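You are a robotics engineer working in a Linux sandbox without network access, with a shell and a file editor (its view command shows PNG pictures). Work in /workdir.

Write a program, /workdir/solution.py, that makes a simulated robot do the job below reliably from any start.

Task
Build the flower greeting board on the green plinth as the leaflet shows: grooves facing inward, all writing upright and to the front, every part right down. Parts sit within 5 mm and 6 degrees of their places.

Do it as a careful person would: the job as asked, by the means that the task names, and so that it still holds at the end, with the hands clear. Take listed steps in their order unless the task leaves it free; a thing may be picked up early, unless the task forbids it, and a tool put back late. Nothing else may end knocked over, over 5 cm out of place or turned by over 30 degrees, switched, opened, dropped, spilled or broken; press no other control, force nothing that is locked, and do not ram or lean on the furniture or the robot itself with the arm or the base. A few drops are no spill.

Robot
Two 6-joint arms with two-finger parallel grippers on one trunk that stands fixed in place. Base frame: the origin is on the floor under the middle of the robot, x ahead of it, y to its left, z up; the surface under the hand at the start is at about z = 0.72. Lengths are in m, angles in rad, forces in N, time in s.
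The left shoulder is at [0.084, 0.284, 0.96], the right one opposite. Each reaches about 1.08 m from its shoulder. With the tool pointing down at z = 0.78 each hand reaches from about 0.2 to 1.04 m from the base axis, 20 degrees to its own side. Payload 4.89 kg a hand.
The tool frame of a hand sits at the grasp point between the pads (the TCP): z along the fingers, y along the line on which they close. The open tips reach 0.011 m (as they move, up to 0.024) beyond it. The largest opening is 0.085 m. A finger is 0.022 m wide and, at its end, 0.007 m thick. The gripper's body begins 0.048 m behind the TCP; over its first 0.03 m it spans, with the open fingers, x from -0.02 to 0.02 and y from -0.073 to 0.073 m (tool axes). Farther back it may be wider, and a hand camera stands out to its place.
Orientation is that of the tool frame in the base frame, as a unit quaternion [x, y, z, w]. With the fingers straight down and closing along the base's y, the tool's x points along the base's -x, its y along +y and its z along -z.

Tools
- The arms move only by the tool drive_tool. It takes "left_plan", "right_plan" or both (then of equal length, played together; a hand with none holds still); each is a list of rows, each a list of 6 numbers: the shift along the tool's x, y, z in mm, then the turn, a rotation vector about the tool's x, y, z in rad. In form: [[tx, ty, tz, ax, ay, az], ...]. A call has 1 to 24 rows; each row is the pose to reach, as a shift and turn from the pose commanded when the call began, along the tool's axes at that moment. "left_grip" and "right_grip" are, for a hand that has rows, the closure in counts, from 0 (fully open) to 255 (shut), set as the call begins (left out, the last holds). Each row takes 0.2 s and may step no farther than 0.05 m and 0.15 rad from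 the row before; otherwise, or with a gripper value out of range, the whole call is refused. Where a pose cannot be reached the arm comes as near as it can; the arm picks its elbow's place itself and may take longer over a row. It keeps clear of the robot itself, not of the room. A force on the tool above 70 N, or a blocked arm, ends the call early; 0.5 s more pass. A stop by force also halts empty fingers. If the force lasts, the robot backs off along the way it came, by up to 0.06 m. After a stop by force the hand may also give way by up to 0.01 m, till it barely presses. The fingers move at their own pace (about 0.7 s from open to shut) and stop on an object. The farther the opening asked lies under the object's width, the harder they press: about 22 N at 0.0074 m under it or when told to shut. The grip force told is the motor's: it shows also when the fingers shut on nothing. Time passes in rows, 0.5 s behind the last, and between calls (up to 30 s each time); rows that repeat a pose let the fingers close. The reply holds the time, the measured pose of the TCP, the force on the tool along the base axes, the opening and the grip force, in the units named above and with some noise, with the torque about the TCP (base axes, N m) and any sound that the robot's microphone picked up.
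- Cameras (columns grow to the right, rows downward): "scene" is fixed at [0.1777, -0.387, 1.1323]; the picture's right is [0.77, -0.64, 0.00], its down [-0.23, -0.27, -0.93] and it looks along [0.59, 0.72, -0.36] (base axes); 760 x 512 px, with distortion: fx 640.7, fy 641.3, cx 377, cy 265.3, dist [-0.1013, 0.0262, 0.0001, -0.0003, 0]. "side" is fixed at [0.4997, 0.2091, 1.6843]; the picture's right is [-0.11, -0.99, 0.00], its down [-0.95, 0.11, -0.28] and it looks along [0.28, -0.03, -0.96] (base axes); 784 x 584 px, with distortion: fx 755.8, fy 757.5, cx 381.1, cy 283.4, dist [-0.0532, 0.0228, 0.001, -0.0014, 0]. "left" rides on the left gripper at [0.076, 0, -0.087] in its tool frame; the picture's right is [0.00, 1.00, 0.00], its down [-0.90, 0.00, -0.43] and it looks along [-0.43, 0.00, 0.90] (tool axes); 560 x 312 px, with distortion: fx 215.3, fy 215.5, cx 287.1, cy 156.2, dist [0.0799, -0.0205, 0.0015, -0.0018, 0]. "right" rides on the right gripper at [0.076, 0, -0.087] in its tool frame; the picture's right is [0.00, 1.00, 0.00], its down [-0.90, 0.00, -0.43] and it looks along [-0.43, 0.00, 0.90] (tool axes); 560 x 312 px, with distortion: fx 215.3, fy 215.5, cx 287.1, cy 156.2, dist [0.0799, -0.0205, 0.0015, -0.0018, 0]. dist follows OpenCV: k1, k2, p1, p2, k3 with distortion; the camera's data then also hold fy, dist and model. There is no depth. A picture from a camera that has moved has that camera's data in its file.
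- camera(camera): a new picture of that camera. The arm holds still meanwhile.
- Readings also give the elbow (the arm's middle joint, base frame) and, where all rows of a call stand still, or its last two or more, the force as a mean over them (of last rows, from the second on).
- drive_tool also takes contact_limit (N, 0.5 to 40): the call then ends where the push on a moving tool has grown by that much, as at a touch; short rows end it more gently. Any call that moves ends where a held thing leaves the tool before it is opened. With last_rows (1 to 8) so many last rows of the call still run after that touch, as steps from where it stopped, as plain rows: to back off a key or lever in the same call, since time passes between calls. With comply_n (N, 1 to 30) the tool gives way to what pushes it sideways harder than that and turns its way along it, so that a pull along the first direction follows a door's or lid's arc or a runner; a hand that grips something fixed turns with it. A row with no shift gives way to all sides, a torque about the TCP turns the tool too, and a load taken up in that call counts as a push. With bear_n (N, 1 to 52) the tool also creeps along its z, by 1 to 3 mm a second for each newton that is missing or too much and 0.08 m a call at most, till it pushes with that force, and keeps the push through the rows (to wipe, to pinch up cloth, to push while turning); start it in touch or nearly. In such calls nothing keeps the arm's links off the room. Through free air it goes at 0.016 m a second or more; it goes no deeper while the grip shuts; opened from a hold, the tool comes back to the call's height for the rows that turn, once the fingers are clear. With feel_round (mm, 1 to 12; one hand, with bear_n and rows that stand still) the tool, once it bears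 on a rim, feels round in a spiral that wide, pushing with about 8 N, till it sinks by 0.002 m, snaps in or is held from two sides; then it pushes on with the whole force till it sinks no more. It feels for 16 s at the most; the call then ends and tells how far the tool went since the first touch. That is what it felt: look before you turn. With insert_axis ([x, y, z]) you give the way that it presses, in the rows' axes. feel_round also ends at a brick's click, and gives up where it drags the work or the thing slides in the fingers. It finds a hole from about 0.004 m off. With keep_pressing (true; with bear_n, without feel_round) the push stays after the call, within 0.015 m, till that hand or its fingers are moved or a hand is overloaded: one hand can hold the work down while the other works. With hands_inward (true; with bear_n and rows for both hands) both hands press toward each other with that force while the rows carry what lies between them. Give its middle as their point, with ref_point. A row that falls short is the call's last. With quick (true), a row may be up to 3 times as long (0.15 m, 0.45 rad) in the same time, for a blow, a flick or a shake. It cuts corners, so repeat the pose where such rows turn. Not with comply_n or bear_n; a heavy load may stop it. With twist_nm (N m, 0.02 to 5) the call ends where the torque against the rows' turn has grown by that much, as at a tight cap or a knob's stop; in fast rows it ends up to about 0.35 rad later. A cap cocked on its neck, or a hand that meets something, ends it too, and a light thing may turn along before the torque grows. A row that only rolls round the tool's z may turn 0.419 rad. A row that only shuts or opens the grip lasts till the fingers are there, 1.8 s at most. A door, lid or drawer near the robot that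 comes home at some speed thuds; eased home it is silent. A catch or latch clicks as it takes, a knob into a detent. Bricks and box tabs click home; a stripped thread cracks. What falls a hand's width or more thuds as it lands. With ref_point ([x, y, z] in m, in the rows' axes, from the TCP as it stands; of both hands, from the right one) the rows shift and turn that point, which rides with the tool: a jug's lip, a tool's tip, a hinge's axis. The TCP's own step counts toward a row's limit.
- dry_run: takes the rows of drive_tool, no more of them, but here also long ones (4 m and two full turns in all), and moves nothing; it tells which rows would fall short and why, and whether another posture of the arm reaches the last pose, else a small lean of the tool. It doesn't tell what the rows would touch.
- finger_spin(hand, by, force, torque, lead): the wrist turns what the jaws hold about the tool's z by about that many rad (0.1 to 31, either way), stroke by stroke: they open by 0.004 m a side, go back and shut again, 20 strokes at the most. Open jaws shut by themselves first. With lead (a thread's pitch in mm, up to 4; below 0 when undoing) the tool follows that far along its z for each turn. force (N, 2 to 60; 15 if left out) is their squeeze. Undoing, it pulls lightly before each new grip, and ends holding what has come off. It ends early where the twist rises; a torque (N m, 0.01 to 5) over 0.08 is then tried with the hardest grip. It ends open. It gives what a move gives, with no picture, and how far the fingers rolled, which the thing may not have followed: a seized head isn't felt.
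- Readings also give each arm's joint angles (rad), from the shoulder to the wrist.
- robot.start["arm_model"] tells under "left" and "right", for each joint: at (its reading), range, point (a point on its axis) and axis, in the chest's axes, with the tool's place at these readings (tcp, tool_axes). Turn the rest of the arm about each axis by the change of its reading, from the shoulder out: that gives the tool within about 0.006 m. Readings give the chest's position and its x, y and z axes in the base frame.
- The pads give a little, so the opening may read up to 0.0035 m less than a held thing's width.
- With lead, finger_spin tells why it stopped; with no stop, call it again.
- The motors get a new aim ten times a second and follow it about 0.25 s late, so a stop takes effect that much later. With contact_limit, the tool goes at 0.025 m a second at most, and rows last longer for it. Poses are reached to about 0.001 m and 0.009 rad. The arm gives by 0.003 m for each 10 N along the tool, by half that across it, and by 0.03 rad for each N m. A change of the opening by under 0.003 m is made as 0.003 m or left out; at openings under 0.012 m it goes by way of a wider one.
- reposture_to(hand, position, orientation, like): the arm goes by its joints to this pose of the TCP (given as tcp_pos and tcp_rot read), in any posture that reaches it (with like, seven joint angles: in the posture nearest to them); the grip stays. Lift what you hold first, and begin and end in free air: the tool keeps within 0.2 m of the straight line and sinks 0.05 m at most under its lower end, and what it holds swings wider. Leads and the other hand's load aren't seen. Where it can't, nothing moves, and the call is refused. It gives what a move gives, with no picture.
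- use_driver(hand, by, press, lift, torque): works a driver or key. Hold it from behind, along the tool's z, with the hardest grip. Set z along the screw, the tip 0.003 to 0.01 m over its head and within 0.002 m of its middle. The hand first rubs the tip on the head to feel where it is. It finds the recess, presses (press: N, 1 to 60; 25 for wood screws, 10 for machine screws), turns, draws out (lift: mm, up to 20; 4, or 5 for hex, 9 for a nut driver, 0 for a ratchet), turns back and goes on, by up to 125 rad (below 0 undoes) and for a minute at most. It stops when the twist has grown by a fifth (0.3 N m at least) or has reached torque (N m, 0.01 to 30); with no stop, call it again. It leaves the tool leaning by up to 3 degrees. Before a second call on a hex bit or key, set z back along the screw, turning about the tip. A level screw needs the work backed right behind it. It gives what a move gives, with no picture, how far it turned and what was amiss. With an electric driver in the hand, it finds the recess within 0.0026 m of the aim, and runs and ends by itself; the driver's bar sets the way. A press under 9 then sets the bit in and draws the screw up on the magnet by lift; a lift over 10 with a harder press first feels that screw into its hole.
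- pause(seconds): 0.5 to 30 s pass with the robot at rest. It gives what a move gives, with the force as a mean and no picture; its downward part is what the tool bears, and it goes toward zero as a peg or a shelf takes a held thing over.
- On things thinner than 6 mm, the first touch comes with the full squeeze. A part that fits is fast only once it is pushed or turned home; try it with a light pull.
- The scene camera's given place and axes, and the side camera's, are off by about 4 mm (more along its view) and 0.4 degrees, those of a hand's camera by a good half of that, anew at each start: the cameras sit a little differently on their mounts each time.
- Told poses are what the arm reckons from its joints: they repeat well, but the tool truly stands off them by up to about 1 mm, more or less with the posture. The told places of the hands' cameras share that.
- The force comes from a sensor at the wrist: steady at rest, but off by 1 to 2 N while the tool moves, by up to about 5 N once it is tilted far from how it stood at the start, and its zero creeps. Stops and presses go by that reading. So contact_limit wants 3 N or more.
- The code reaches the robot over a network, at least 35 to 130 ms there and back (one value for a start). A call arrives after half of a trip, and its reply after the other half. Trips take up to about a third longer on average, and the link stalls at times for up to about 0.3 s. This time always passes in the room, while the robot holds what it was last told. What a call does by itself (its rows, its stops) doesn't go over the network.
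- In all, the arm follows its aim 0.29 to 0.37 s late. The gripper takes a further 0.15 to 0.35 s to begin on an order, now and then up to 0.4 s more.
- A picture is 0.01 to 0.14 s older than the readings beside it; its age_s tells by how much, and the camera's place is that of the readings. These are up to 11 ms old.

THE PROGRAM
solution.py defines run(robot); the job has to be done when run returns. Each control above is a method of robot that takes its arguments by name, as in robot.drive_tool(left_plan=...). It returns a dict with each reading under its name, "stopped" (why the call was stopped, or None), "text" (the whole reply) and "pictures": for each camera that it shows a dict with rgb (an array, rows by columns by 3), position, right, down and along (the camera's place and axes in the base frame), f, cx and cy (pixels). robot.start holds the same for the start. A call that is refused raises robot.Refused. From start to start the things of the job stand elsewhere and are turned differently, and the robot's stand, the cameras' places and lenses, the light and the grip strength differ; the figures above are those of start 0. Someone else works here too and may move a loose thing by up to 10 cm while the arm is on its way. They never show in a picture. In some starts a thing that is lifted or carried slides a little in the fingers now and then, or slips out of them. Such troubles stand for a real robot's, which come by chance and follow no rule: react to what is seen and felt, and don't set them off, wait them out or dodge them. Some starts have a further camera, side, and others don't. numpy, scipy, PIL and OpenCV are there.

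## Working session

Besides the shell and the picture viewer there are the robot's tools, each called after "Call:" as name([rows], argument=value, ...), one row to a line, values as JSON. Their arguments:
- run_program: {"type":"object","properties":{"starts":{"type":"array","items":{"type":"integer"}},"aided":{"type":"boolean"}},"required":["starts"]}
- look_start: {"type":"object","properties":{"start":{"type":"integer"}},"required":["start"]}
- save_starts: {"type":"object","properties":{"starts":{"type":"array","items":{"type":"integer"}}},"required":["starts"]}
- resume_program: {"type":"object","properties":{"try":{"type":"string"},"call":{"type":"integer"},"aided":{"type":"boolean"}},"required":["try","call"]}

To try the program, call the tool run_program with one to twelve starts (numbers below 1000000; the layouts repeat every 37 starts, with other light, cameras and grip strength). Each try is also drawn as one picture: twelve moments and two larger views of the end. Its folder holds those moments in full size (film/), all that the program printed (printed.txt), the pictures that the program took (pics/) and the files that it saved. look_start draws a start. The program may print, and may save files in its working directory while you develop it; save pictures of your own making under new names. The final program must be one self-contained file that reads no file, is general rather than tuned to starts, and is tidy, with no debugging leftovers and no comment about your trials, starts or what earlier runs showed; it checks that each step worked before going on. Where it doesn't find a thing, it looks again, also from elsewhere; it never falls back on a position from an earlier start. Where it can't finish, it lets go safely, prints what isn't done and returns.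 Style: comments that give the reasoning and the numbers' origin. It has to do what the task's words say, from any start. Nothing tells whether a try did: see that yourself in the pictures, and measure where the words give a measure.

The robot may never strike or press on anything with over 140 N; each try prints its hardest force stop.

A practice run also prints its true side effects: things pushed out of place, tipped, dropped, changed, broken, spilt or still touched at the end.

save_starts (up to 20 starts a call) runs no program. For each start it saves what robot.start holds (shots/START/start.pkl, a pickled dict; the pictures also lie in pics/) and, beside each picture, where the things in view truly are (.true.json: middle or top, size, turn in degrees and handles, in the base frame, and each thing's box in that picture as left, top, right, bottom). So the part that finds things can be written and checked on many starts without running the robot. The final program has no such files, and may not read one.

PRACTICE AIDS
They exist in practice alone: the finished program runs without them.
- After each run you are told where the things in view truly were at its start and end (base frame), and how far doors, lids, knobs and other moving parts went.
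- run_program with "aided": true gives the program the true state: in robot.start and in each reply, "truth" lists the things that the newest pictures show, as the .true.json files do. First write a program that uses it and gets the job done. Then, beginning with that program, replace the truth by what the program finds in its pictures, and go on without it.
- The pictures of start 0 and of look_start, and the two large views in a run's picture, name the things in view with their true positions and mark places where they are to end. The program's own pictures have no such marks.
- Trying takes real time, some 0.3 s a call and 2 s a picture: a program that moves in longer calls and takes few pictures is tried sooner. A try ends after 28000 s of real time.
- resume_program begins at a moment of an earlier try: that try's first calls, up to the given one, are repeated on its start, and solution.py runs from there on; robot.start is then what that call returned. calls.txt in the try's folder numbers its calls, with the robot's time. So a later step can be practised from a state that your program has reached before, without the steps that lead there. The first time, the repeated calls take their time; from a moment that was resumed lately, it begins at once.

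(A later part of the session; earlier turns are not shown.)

```bash
cd /workdir/dev; awk '/STEP red panel/{f=1} f' ../runs/019_start60/debug.txt | cut -c1-175 | sed 's/| pl.*//' | head -42
```

```text
 154  396s STEP red panel
 163  409s  posts ['[-100.1 20.1]', '[100.3 19.8]'] ['err[-0.5 0.4 0.5] ya', 'err[0.1 0.4 0.5] yaw'] pl 0.90
 170  423s  recognise red panel True 0.87 le73/76 le52/58 ri58/61 e32/38 err[0.4 -0.1 0.8] yaw 0.1 tilt 0.5/0
 173  432s  found red panel True 4 err[0.1 0.2 0.7] yaw 0.1 tilt 0.6/0
 181  450s  closed right gap 4.8 tcp [78 0 62] z [-0.79 0.00 -0.61] look 1 ri64/75 sc1/2 ri107/107 si43/43 e58/69 err[0.2 0.1 0.7] yaw -0.2 tilt 0.6/0
 188  466s  gauge 0.83 ri74/74 le67/81 le58/69 e0/0 slid [1 0 -2 3 -5 -3] err[0.3 -0.5 -1.1] yaw 0.4 tilt 45.4/45 
 192  479s  closed left gap 4.8 tcp [-30 0 58] z [0.00 0.00 -1.00] look ri74/74 le67/81 le58/69 e0/0 err[0.7 -0.2 -1.1] yaw 0.4 tilt 45.4/45
 194  484s  handed right -> left
 201  496s  gauge 0.85 le25/26 ri94/98 ri46/54 e0/0 slid [0 0 2 2 10 1] err[-0.3 0.8 1.5] yaw 0.4 tilt 44.8/45 
 204  507s  closed right gap 4.8 tcp [69 0 53] z [-0.87 0.00 -0.50] look le25/26 ri94/98 ri46/54 e0/0 err[-0.5 0.5 1.7] yaw 0.7 tilt 44.9/45
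 206  511s  handed left -> right
 212  518s  gauge 0.81 ri69/70 le61/76 le64/79 e0/0 slid [-0 0 -1 -3 -3 -1] err[0.9 0.0 -0.2] yaw -0.1 tilt 45.2/45 
 216  532s  closed left gap 4.8 tcp [-3 0 58] z [0.26 0.00 -0.97] look ri69/70 le61/76 le64/79 e0/0 err[0.7 -0.2 -0.1] yaw -0.3 tilt 45.1/45
 218  537s  handed right -> left
 218  537s  ! attempt no hold suits the red panel
 220  544s STEP red panel
 227  562s  gauge 0.69 le34/35 ri96/101 ri23/69 e0/0 slid [0 0 1 -1 -1 1] err[0.5 0.3 0.2] yaw -0.2 tilt 45.1/45 
 233  584s  closed right gap 4.8 tcp [70 0 51] z [-0.97 0.00 -0.26] look le34/35 ri96/101 ri23/69 e0/0 err[0.4 0.1 0.4] yaw -0.2 tilt 45.2/45
 235  589s  handed left -> right
 243  606s  gauge 0.77 ri12/13 le64/76 le63/77 e0/0 slid [-1 -0 -1 -0 -6 -0] err[0.3 -0.1 -0.2] yaw 0.2 tilt 45.6/45 
 247  622s  closed left gap 5.3 tcp [-37 0 55] z [0.71 0.00 -0.71] look ri12/13 le64/76 le63/77 e0/0 err[0.2 -0.0 -0.2] yaw 0.0 tilt 45.5/45
 249  626s  handed right -> left
 258  654s  gauge 0.85 le67/67 ri60/70 ri89/102 e14/23 slid [-0 1 1 6 10 1] err[0.2 0.2 1.2] yaw -0.3 tilt 23.5/23 
 261  664s  closed right gap 4.8 tcp [57 0 71] z [0.13 0.00 -0.99] look le67/67 ri60/70 ri89/102 e14/23 err[-0.5 0.3 1.0] yaw -0.2 tilt 23.3/23
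 263  669s  handed left -> right
 263  669s  ! attempt no hold suits the red panel
 265  676s STEP red panel
 274  692s  gauge 0.76 ri18/22 sc28/35 si16/20 le85/97 e15/40 slid [1 -0 -0 -1 -3 -1] err[0.2 -0.1 0.2] yaw -0.2 tilt 0.2/0 
 284  714s  sits red panel True 0.78 ri41/44 sc14/17 si5/6 le41/44 e0/0 [0.8 -1.1 0.7 -13.9 14.3 -3.6] [-0.00 -0.13 -0.00 -0.16][0 0]
 284  714s DONE red panel err[1.1 0.6 0.5] yaw -0.7 tilt 1.1/0 cpu 188
 284  714s STEP blue panel
 294  735s  posts ['[-100.2 20.0]', '[100.4 19.6]'] ['err[-0.6 0.5 0.5] ya', 'err[-0.1 0.0 0.5] ya'] pl 0.88
 302  757s  recognise blue panel True 0.87 ri71/75 ri47/53 ri72/74 e40/53 err[-2.0 0.2 -0.1] yaw 0.0 tilt 2.0/0
 304  761s  found blue panel True 4 err[-0.5 0.7 0.0] yaw -0.1 tilt 0.8/0
 304  761s  ! pick no hand can take the blue panel where it is
 305  766s STEP blue panel
 313  779s  posts ['[-100.5 20.0]', '[100.5 20.0]'] ['err[-0.5 0.2 0.5] ya', 'err[0.1 0.2 0.6] yaw'] pl 0.92
 320  799s  recognise blue panel True 0.84 ri73/75 ri47/53 le65/75 e48/56 err[-0.5 0.3 0.1] yaw 0.0 tilt 1.0/0
 320  799s   sides blue panel [0.55 -0.12 0.03 -0.14][0 0]
 320  799s  found blue panel True 3 err[-0.5 0.3 0.1] yaw 0.0 tilt 1.0/0
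 320  799s  ! pick no hand can take the blue panel where it is
 321  806s STEP blue panel
```

```bash
cd /workdir/dev; awk '/STEP red panel/{f=1} f' ../runs/019_start42/debug.txt | cut -c1-175 | sed 's/| pl.*//' | grep -v posts | head -75
```

```text
 121  268s STEP red panel
 138  298s  recognise red panel True 0.90 ri71/71 ri55/56 le71/76 e45/49 err[0.0 0.2 0.6] yaw 0.1 tilt 0.1/0
 140  302s  found red panel True 4 err[0.0 0.2 0.7] yaw 0.1 tilt 0.2/0
 149  321s  closed left gap 4.8 tcp [1 0 58] z [-0.13 0.00 -0.99] look 6 le73/75 sc26/31 le57/58 si21/21 e73/81 err[0.2 0.2 0.9] yaw 0.1 tilt 0.2/0
 151  327s  ! drive the red panel slipped out of the left hand
 153  333s STEP red panel
 174  365s  recognise red panel True 0.82 le108/117 le106/129 le97/119 e67/71 err[1.1 0.4 0.5] yaw -0.1 tilt 90.1/90
 174  365s   sides red panel [1.63 -0.00 -0.02 -0.00][0 0]
 174  365s  found red panel True 3 err[1.1 0.4 0.5] yaw -0.1 tilt 90.1/90
 182  380s   felt 4 short [1.4 -0.5 6.3] F [-0.5, -0.6, 2.2]
 184  384s  closed left gap 66.0 tcp [27 -16 33] z [-0.13 0.99 0.00] look 6/119 sc93/93 le114/125 si56/66 e105/110 err[1.5 1.3 1.0] yaw -0.3 tilt 91.0/90
 192  402s  gauge 0.87 le62/65 ri93/102 ri96/104 e13/14 slid [-0 2 -1 19 -22 1] err[0.1 -0.3 0.6] yaw 0.4 tilt 18.6/19 
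 196  416s  closed right gap 5.1 tcp [-31 0 58] z [0.13 0.00 -0.99] look le62/65 ri93/102 ri96/104 e13/14 err[0.5 -0.3 0.4] yaw 0.4 tilt 18.5/19
 198  420s  handed left -> right
 204  433s  gauge 0.70 ri31/32 le63/83 le66/96 e16/20 slid [0 -0 1 -1 1 0] err[0.6 0.9 0.8] yaw -0.2 tilt 22.9/23 
 209  449s  closed left gap 4.8 tcp [70 0 49] z [-0.99 0.00 -0.13] look ri31/32 le63/83 le66/96 e16/20 err[0.4 0.6 0.8] yaw -0.3 tilt 22.8/23
 211  454s  handed right -> left
 217  464s  gauge 0.81 le51/51 ri89/112 ri66/76 e4/11 slid [0 -1 -1 -7 1 2] err[0.3 0.9 -0.2] yaw -0.3 tilt 22.4/23 
 221  478s  closed right gap 4.8 tcp [-33 0 58] z [0.26 0.00 -0.97] look le51/51 ri89/112 ri66/76 e4/11 err[-0.1 0.1 -0.3] yaw -0.3 tilt 22.6/23
 223  483s  handed left -> right
 223  483s  ! attempt no hold suits the red panel
 224  486s STEP red panel
 231  499s  gauge 0.73 ri32/32 le60/64 le72/111 e27/32 slid [-1 -0 2 2 7 -5] err[1.3 0.7 1.3] yaw -0.4 tilt 22.5/22 
 235  513s  closed left gap 4.8 tcp [70 0 51] z [-0.97 0.00 -0.26] look ri32/32 le60/64 le72/111 e27/32 err[1.1 0.8 1.4] yaw -0.3 tilt 22.1/22
 237  518s  handed right -> left
 244  530s  gauge 0.78 le13/13 ri87/109 ri68/78 e6/13 slid [1 -1 -2 -4 -14 2] err[1.0 0.7 -0.1] yaw -0.3 tilt 22.1/22 
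 247  540s  closed right gap 4.8 tcp [-34 0 57] z [0.38 0.00 -0.92] look le13/13 ri87/109 ri68/78 e6/13 err[0.7 -0.2 0.3] yaw -0.3 tilt 22.4/22
 249  544s  handed left -> right
 256  557s  gauge 0.63 ri39/43 le72/104 le37/72 e16/22 slid [-0 -1 1 -0 7 2] err[0.6 1.3 0.6] yaw 0.1 tilt 22.4/22 
 259  566s  closed left gap 4.8 tcp [69 0 52] z [-0.92 0.00 -0.38] look ri39/43 le72/104 le37/72 e16/22 err[0.6 1.3 0.6] yaw -0.1 tilt 22.5/22
 261  571s  handed right -> left
 261  571s  ! attempt no hold suits the red panel
 263  577s STEP red panel
 272  602s  gauge 0.84 le15/15 ri76/77 ri89/106 e16/20 slid [0 -0 -1 -3 -3 -1] err[0.3 0.8 -0.3] yaw -0.1 tilt 22.3/23 
 276  614s  closed right gap 4.8 tcp [-4 0 57] z [0.38 0.00 -0.92] look le15/15 ri76/77 ri89/106 e16/20 err[0.3 0.7 -0.3] yaw -0.1 tilt 22.4/23
 278  619s  handed left -> right
 285  633s  gauge 0.68 ri26/27 le74/103 le50/72 e19/22 slid [-0 -1 1 -0 2 -0] err[0.8 0.9 0.6] yaw -0.0 tilt 22.3/22 
 290  653s  closed left gap 4.8 tcp [70 0 47] z [-0.99 0.00 0.13] look ri26/27 le74/103 le50/72 e19/22 err[0.6 0.4 0.8] yaw -0.2 tilt 22.4/22
 292  658s  handed right -> left
 299  673s  gauge 0.80 le31/31 ri86/108 ri67/74 e1/8 slid [-0 -1 -1 -6 -1 -0] err[0.7 0.5 -0.1] yaw -0.1 tilt 22.1/22 
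 303  686s  closed right gap 5.1 tcp [4 0 57] z [-0.38 0.00 -0.92] look le31/31 ri86/108 ri67/74 e1/8 err[0.6 0.4 -0.0] yaw -0.2 tilt 22.3/22
 305  691s  handed left -> right
 305  691s  ! attempt no hold suits the red panel
 308  702s   felt 4 short [-0.1 0.2 10.3] F [-0.4, 1.3, -0.6]
 310  706s  set down
 310  706s STEP red panel
 327  740s  recognise red panel False 0.20 ri15/96 ri17/84 ri20/68 e1/32 err[-28.0 -14.2 31.5] yaw -0.1 tilt 0.4/90
 340  765s  recognise red panel False 0.20 le2/26 ri22/76 ri15/77 e5/25 err[-437.1 -131.2 38.4] yaw 54.3 tilt 1.5/90
 365  811s  overview 12
 372  834s  recognise red panel False 0.31 ri10/62 ri37/76 ri3/14 e7/30 err[-479.7 -524.3 39.5] yaw -112.1 tilt 3.7/90
 372  834s  ! find the red panel is nowhere to be seen
 373  838s STEP red panel
 394  874s  recognise red panel False 0.35 ri38/120 ri54/125 ri37/106 e0/43 err[-397.0 -566.1 5.5] yaw -37.7 tilt 92.2/90
 419  923s  overview 12
 419  923s  ! find the red panel is nowhere to be seen
 419  923s STEP red panel
 441  978s  recognise red panel False 0.40 ri24/51 ri22/51 ri23/58 e5/27 err[-324.3 -404.5 36.9] yaw 160.7 tilt 3.1/90
 448  997s  recognise red panel True 0.53 ri18/21 ri23/41 e0/3 err[-261.1 -429.9 87.3] yaw 131.5 tilt 18.6/90
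 448  997s   sides red panel [-0.00 -0.11 -0.00 -0.12][0 0]
 451 1008s   sides red panel [-0.17 -0.11 -0.17 -0.12][3 -3]
 453 1011s   sides red panel [-0.11 -0.36 -0.13 -0.34][2 -2]
 453 1011s  found red panel False 5 err[-257.7 -426.0 87.4] yaw -47.5 tilt 18.4/90
 459 1022s  ! pick the red panel has moved
 461 1029s STEP red panel
 475 1047s  recognise red panel False 0.44 ri50/99 e2/24 err[-492.8 -501.4 33.1] yaw -159.5 tilt 3.2/90
 487 1070s  recognise red panel True 0.51 ri12/66 ri50/93 ri69/85 e10/31 err[-467.8 -565.2 0.1] yaw -40.1 tilt 90.0/90
 487 1070s   sides red panel [-0.00 -0.28 -0.00 -0.19][0 -0]
 487 1070s  found red panel False 3 err[-467.8 -565.2 0.1] yaw -40.1 tilt 90.0/90
 493 1080s  ! pick the red panel has moved
 494 1084s END cpu 182 rss 828
```

```bash
cd /workdir/dev; for s in 72 66; do awk '/STEP name card/{f=1} f' ../runs/019_start$s/debug.txt | sed 's/| pl.*//; s/ look .* err/ err/; s/ yaw [-0-9.]*//; s/ e[0-9]*\/[0-9]*//' | cut -c1-125 | grep -v -e STEP -e sides -e recogn | head -32; echo; done
```

```text
 340  710s  found name card True 4 err[-0.5 0.1 0.4] tilt 0.2/0
 349  727s  closed left gap 2.9 tcp [-39 0 33] z [0.83 0.00 -0.56] err[-0.6 0.2 0.4] tilt 0.1/0
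 357  744s  gauge 0.56 le1/5 ri14/31 ri32/34 slid [-1 0 0 1 1 -1] err[-1.3 -0.2 0.2] tilt 38.7/39 
 362  762s  closed right gap 2.9 tcp [7 0 17] z [-0.71 0.00 -0.71] err[-1.2 -0.2 0.1] tilt 38.8/39
 364  766s  handed left -> right
 364  766s  ! hand_over the name card cannot be passed to the other hand
 366  773s  ! hand_over the name card cannot be passed to the other hand
 367  778s  ! hand_over the name card cannot be passed to the other hand
 372  798s   felt 4 short [-0.7 -0.5 9.0] F [0.1, -0.2, -0.2]
 374  802s  set down
 381  818s  found name card True 3 err[-1.1 -0.0 0.0] tilt 90.0/90
 388  830s  closed right gap 2.9 tcp [30 0 20] z [-1.00 0.00 -0.00] err[-1.1 0.6 0.4] tilt 90.0/90
 396  850s  gauge 0.62 ri9/19 le22/23 le26/34 slid [1 -1 1 -1 -7 -0] err[-1.1 -0.0 1.3] tilt 51.1/51 
 400  862s  closed left gap 2.9 tcp [-20 0 30] z [0.00 0.00 -1.00] err[-1.2 0.1 1.3] tilt 51.2/51
 402  867s  handed right -> left
 408  876s  gauge 0.60 le1/3 ri12/18 ri22/23 slid [-1 -0 -1 -0 12 -0] err[-0.1 -0.0 0.8] tilt 50.5/51 
 411  887s  closed right gap 3.2 tcp [27 0 14] z [-0.75 0.00 0.66] err[0.8 0.0 1.1] tilt 50.5/51
 413  891s  handed left -> right
 421  912s  gauge 0.52 ri3/3 le21/25 le12/26 slid [-0 0 -2 1 -1 -0] err[-0.7 0.5 1.1] tilt 135.6/136 
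 425  926s  closed left gap 2.9 tcp [-26 0 12] z [0.61 0.00 0.79] err[-0.6 0.7 1.1] tilt 135.5/136
 427  930s  handed right -> left
 427  930s  ! attempt no hold suits the name card
 433  952s   felt 4 short [-0.3 -0.1 9.8] F [0.1, 2.1, 1.4]
 435  956s  set down
 442  969s  found name card True 3 err[-1.1 0.1 1.1] tilt 90.0/90
 450  986s  closed left gap 2.9 tcp [-30 0 20] z [1.00 0.00 0.00] err[-1.3 0.1 0.6] tilt 89.9/90
 457 1002s  gauge 0.82 le19/19 ri38/38 ri31/33 slid [-0 0 1 -1 3 1] err[-0.4 0.3 0.1] tilt 33.2/33 
 464 1016s  gauge 0.48 le5/16 ri25/26 ri10/28 slid [-0 -1 -0 2 -2 -2] err[-1.2 -0.1 0.5] tilt 16.1/16 
 469 1036s  closed right gap 2.9 tcp [19 0 30] z [0.13 0.00 -0.99] err[-1.4 -0.3 0.5] tilt 16.1/16
 471 1041s  handed left -> right
 477 1046s  ! gauge the name card cannot be made out in the fingers
 482 1064s   felt 4 short [0.2 -0.6 10.3] F [0.8, 0.0, 1.1]

 374  771s  found name card True 4 err[-0.5 0.0 0.3] tilt 0.6/0
 385  800s  closed left gap 64.0 tcp [0 -8 32] z [0.00 0.50 -0.87] err[-0.2 -0.6 0.2] tilt 0.4/0
 394  816s  ! gauge the name card cannot be made out in the fingers
 402  824s  gauge 0.37 le17/29 ri1/1 slid [0 -1 -1 -14 -0 -1] err[0.3 -0.3 2.1] tilt 0.7/0 
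 410  844s  gauge 0.72 le22/29 ri33/39 ri25/25 slid [1 1 -4 8 1 3] err[1.0 -0.1 0.3] tilt 123.7/124 
 415  862s  closed right gap 2.7 tcp [1 0 0] z [-0.13 0.00 0.99] err[0.9 -0.2 0.4] tilt 123.9/124
 417  867s  handed left -> right
 423  876s  gauge 0.65 ri16/17 le30/32 le26/45 slid [-0 1 -0 -1 -13 5] err[1.0 -0.9 -0.3] tilt 124.5/124 
 426  886s  closed left gap 64.0 tcp [0 -3 33] z [0.00 0.83 -0.56] err[1.0 -0.9 -0.3] tilt 124.6/124
 428  890s  handed right -> left
 435  906s  gauge 0.70 le21/31 ri23/24 ri29/35 slid [0 -1 0 -5 10 -4] err[0.4 -0.6 0.1] tilt 124.3/124 
 438  918s  closed right gap 3.2 tcp [7 0 3] z [-0.71 0.00 0.71] err[0.1 -0.6 0.2] tilt 124.3/124
 440  923s  handed left -> right
 440  923s  ! attempt no hold suits the name card
 446  932s  gauge 0.63 ri10/11 le25/32 le7/7 slid [0 -0 0 -0 11 -2] err[0.1 -0.4 1.5] tilt 123.8/124 
 449  943s  closed left gap 64.0 tcp [0 -8 34] z [0.00 0.50 -0.87] err[0.0 -0.7 1.4] tilt 123.5/124
 451  948s  handed right -> left
 458  962s  gauge 0.73 le26/29 ri30/40 ri25/25 slid [1 0 0 -2 -3 -6] err[0.7 -0.1 0.7] tilt 123.8/124 
 462  977s  closed right gap 2.7 tcp [-2 0 0] z [0.20 0.00 0.98] err[0.7 -0.2 0.6] tilt 123.7/124
 464  982s  handed left -> right
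 474 1015s  gauge 0.81 ri13/13 le31/34 le44/44 slid [1 -0 1 -2 -7 0] err[0.7 -0.1 0.7] tilt 72.3/72 
 478 1031s  closed left gap 64.0 tcp [0 -3 33] z [0.00 0.75 -0.66] err[0.3 -0.0 0.7] tilt 72.3/72
 480 1035s  handed right -> left
 480 1035s  ! attempt no hold suits the name card
 485 1054s   felt 4 short [-0.5 0.5 10.4] F [0.8, -1.0, 0.9]
 487 1059s  set down
 498 1084s  found name card True 3 err[-0.8 -0.6 0.9] tilt 0.9/0
 506 1107s  closed right gap 64.0 tcp [0 -1 34] z [0.00 0.38 -0.92] err[0.3 -0.1 0.1] tilt 0.6/0
 514 1125s  gauge 0.82 ri30/34 le35/35 le23/23 slid [0 2 -2 7 -7 -1] err[-0.0 -1.0 0.1] tilt 84.0/84 
 518 1139s  closed left gap 2.7 tcp [4 0 19] z [-0.38 0.00 0.92] err[-0.1 -1.0 0.1] tilt 84.1/84
 520 1144s  handed right -> left
 527 1157s  gauge 0.65 le6/9 ri8/8 ri27/31 slid [0 -1 -1 0 5 -0] err[-0.1 0.4 0.8] tilt 83.8/84 
```

```bash
cd /workdir; wc -l dev/src/*.py; ls runs | tail -20
```

```text
   178 dev/src/10_base.py
    97 dev/src/20_arm_shape.py
   121 dev/src/30_view.py
   195 dev/src/40_shapes.py
   194 dev/src/50_fit.py
   212 dev/src/60_room.py
   279 dev/src/70_arm.py
   109 dev/src/80_grasp.py
   139 dev/src/85_find.py
   554 dev/src/90_job.py
  2078 total
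013_start2
013_start23
013_start29
013_start35
013_start8
014_start29
015_start29
016_start23
016_start29
016_start35
016_start8
017_start20
017_start3
017_start6
017_start9
018_start3
019_start42
019_start60
019_start66
019_start72
```

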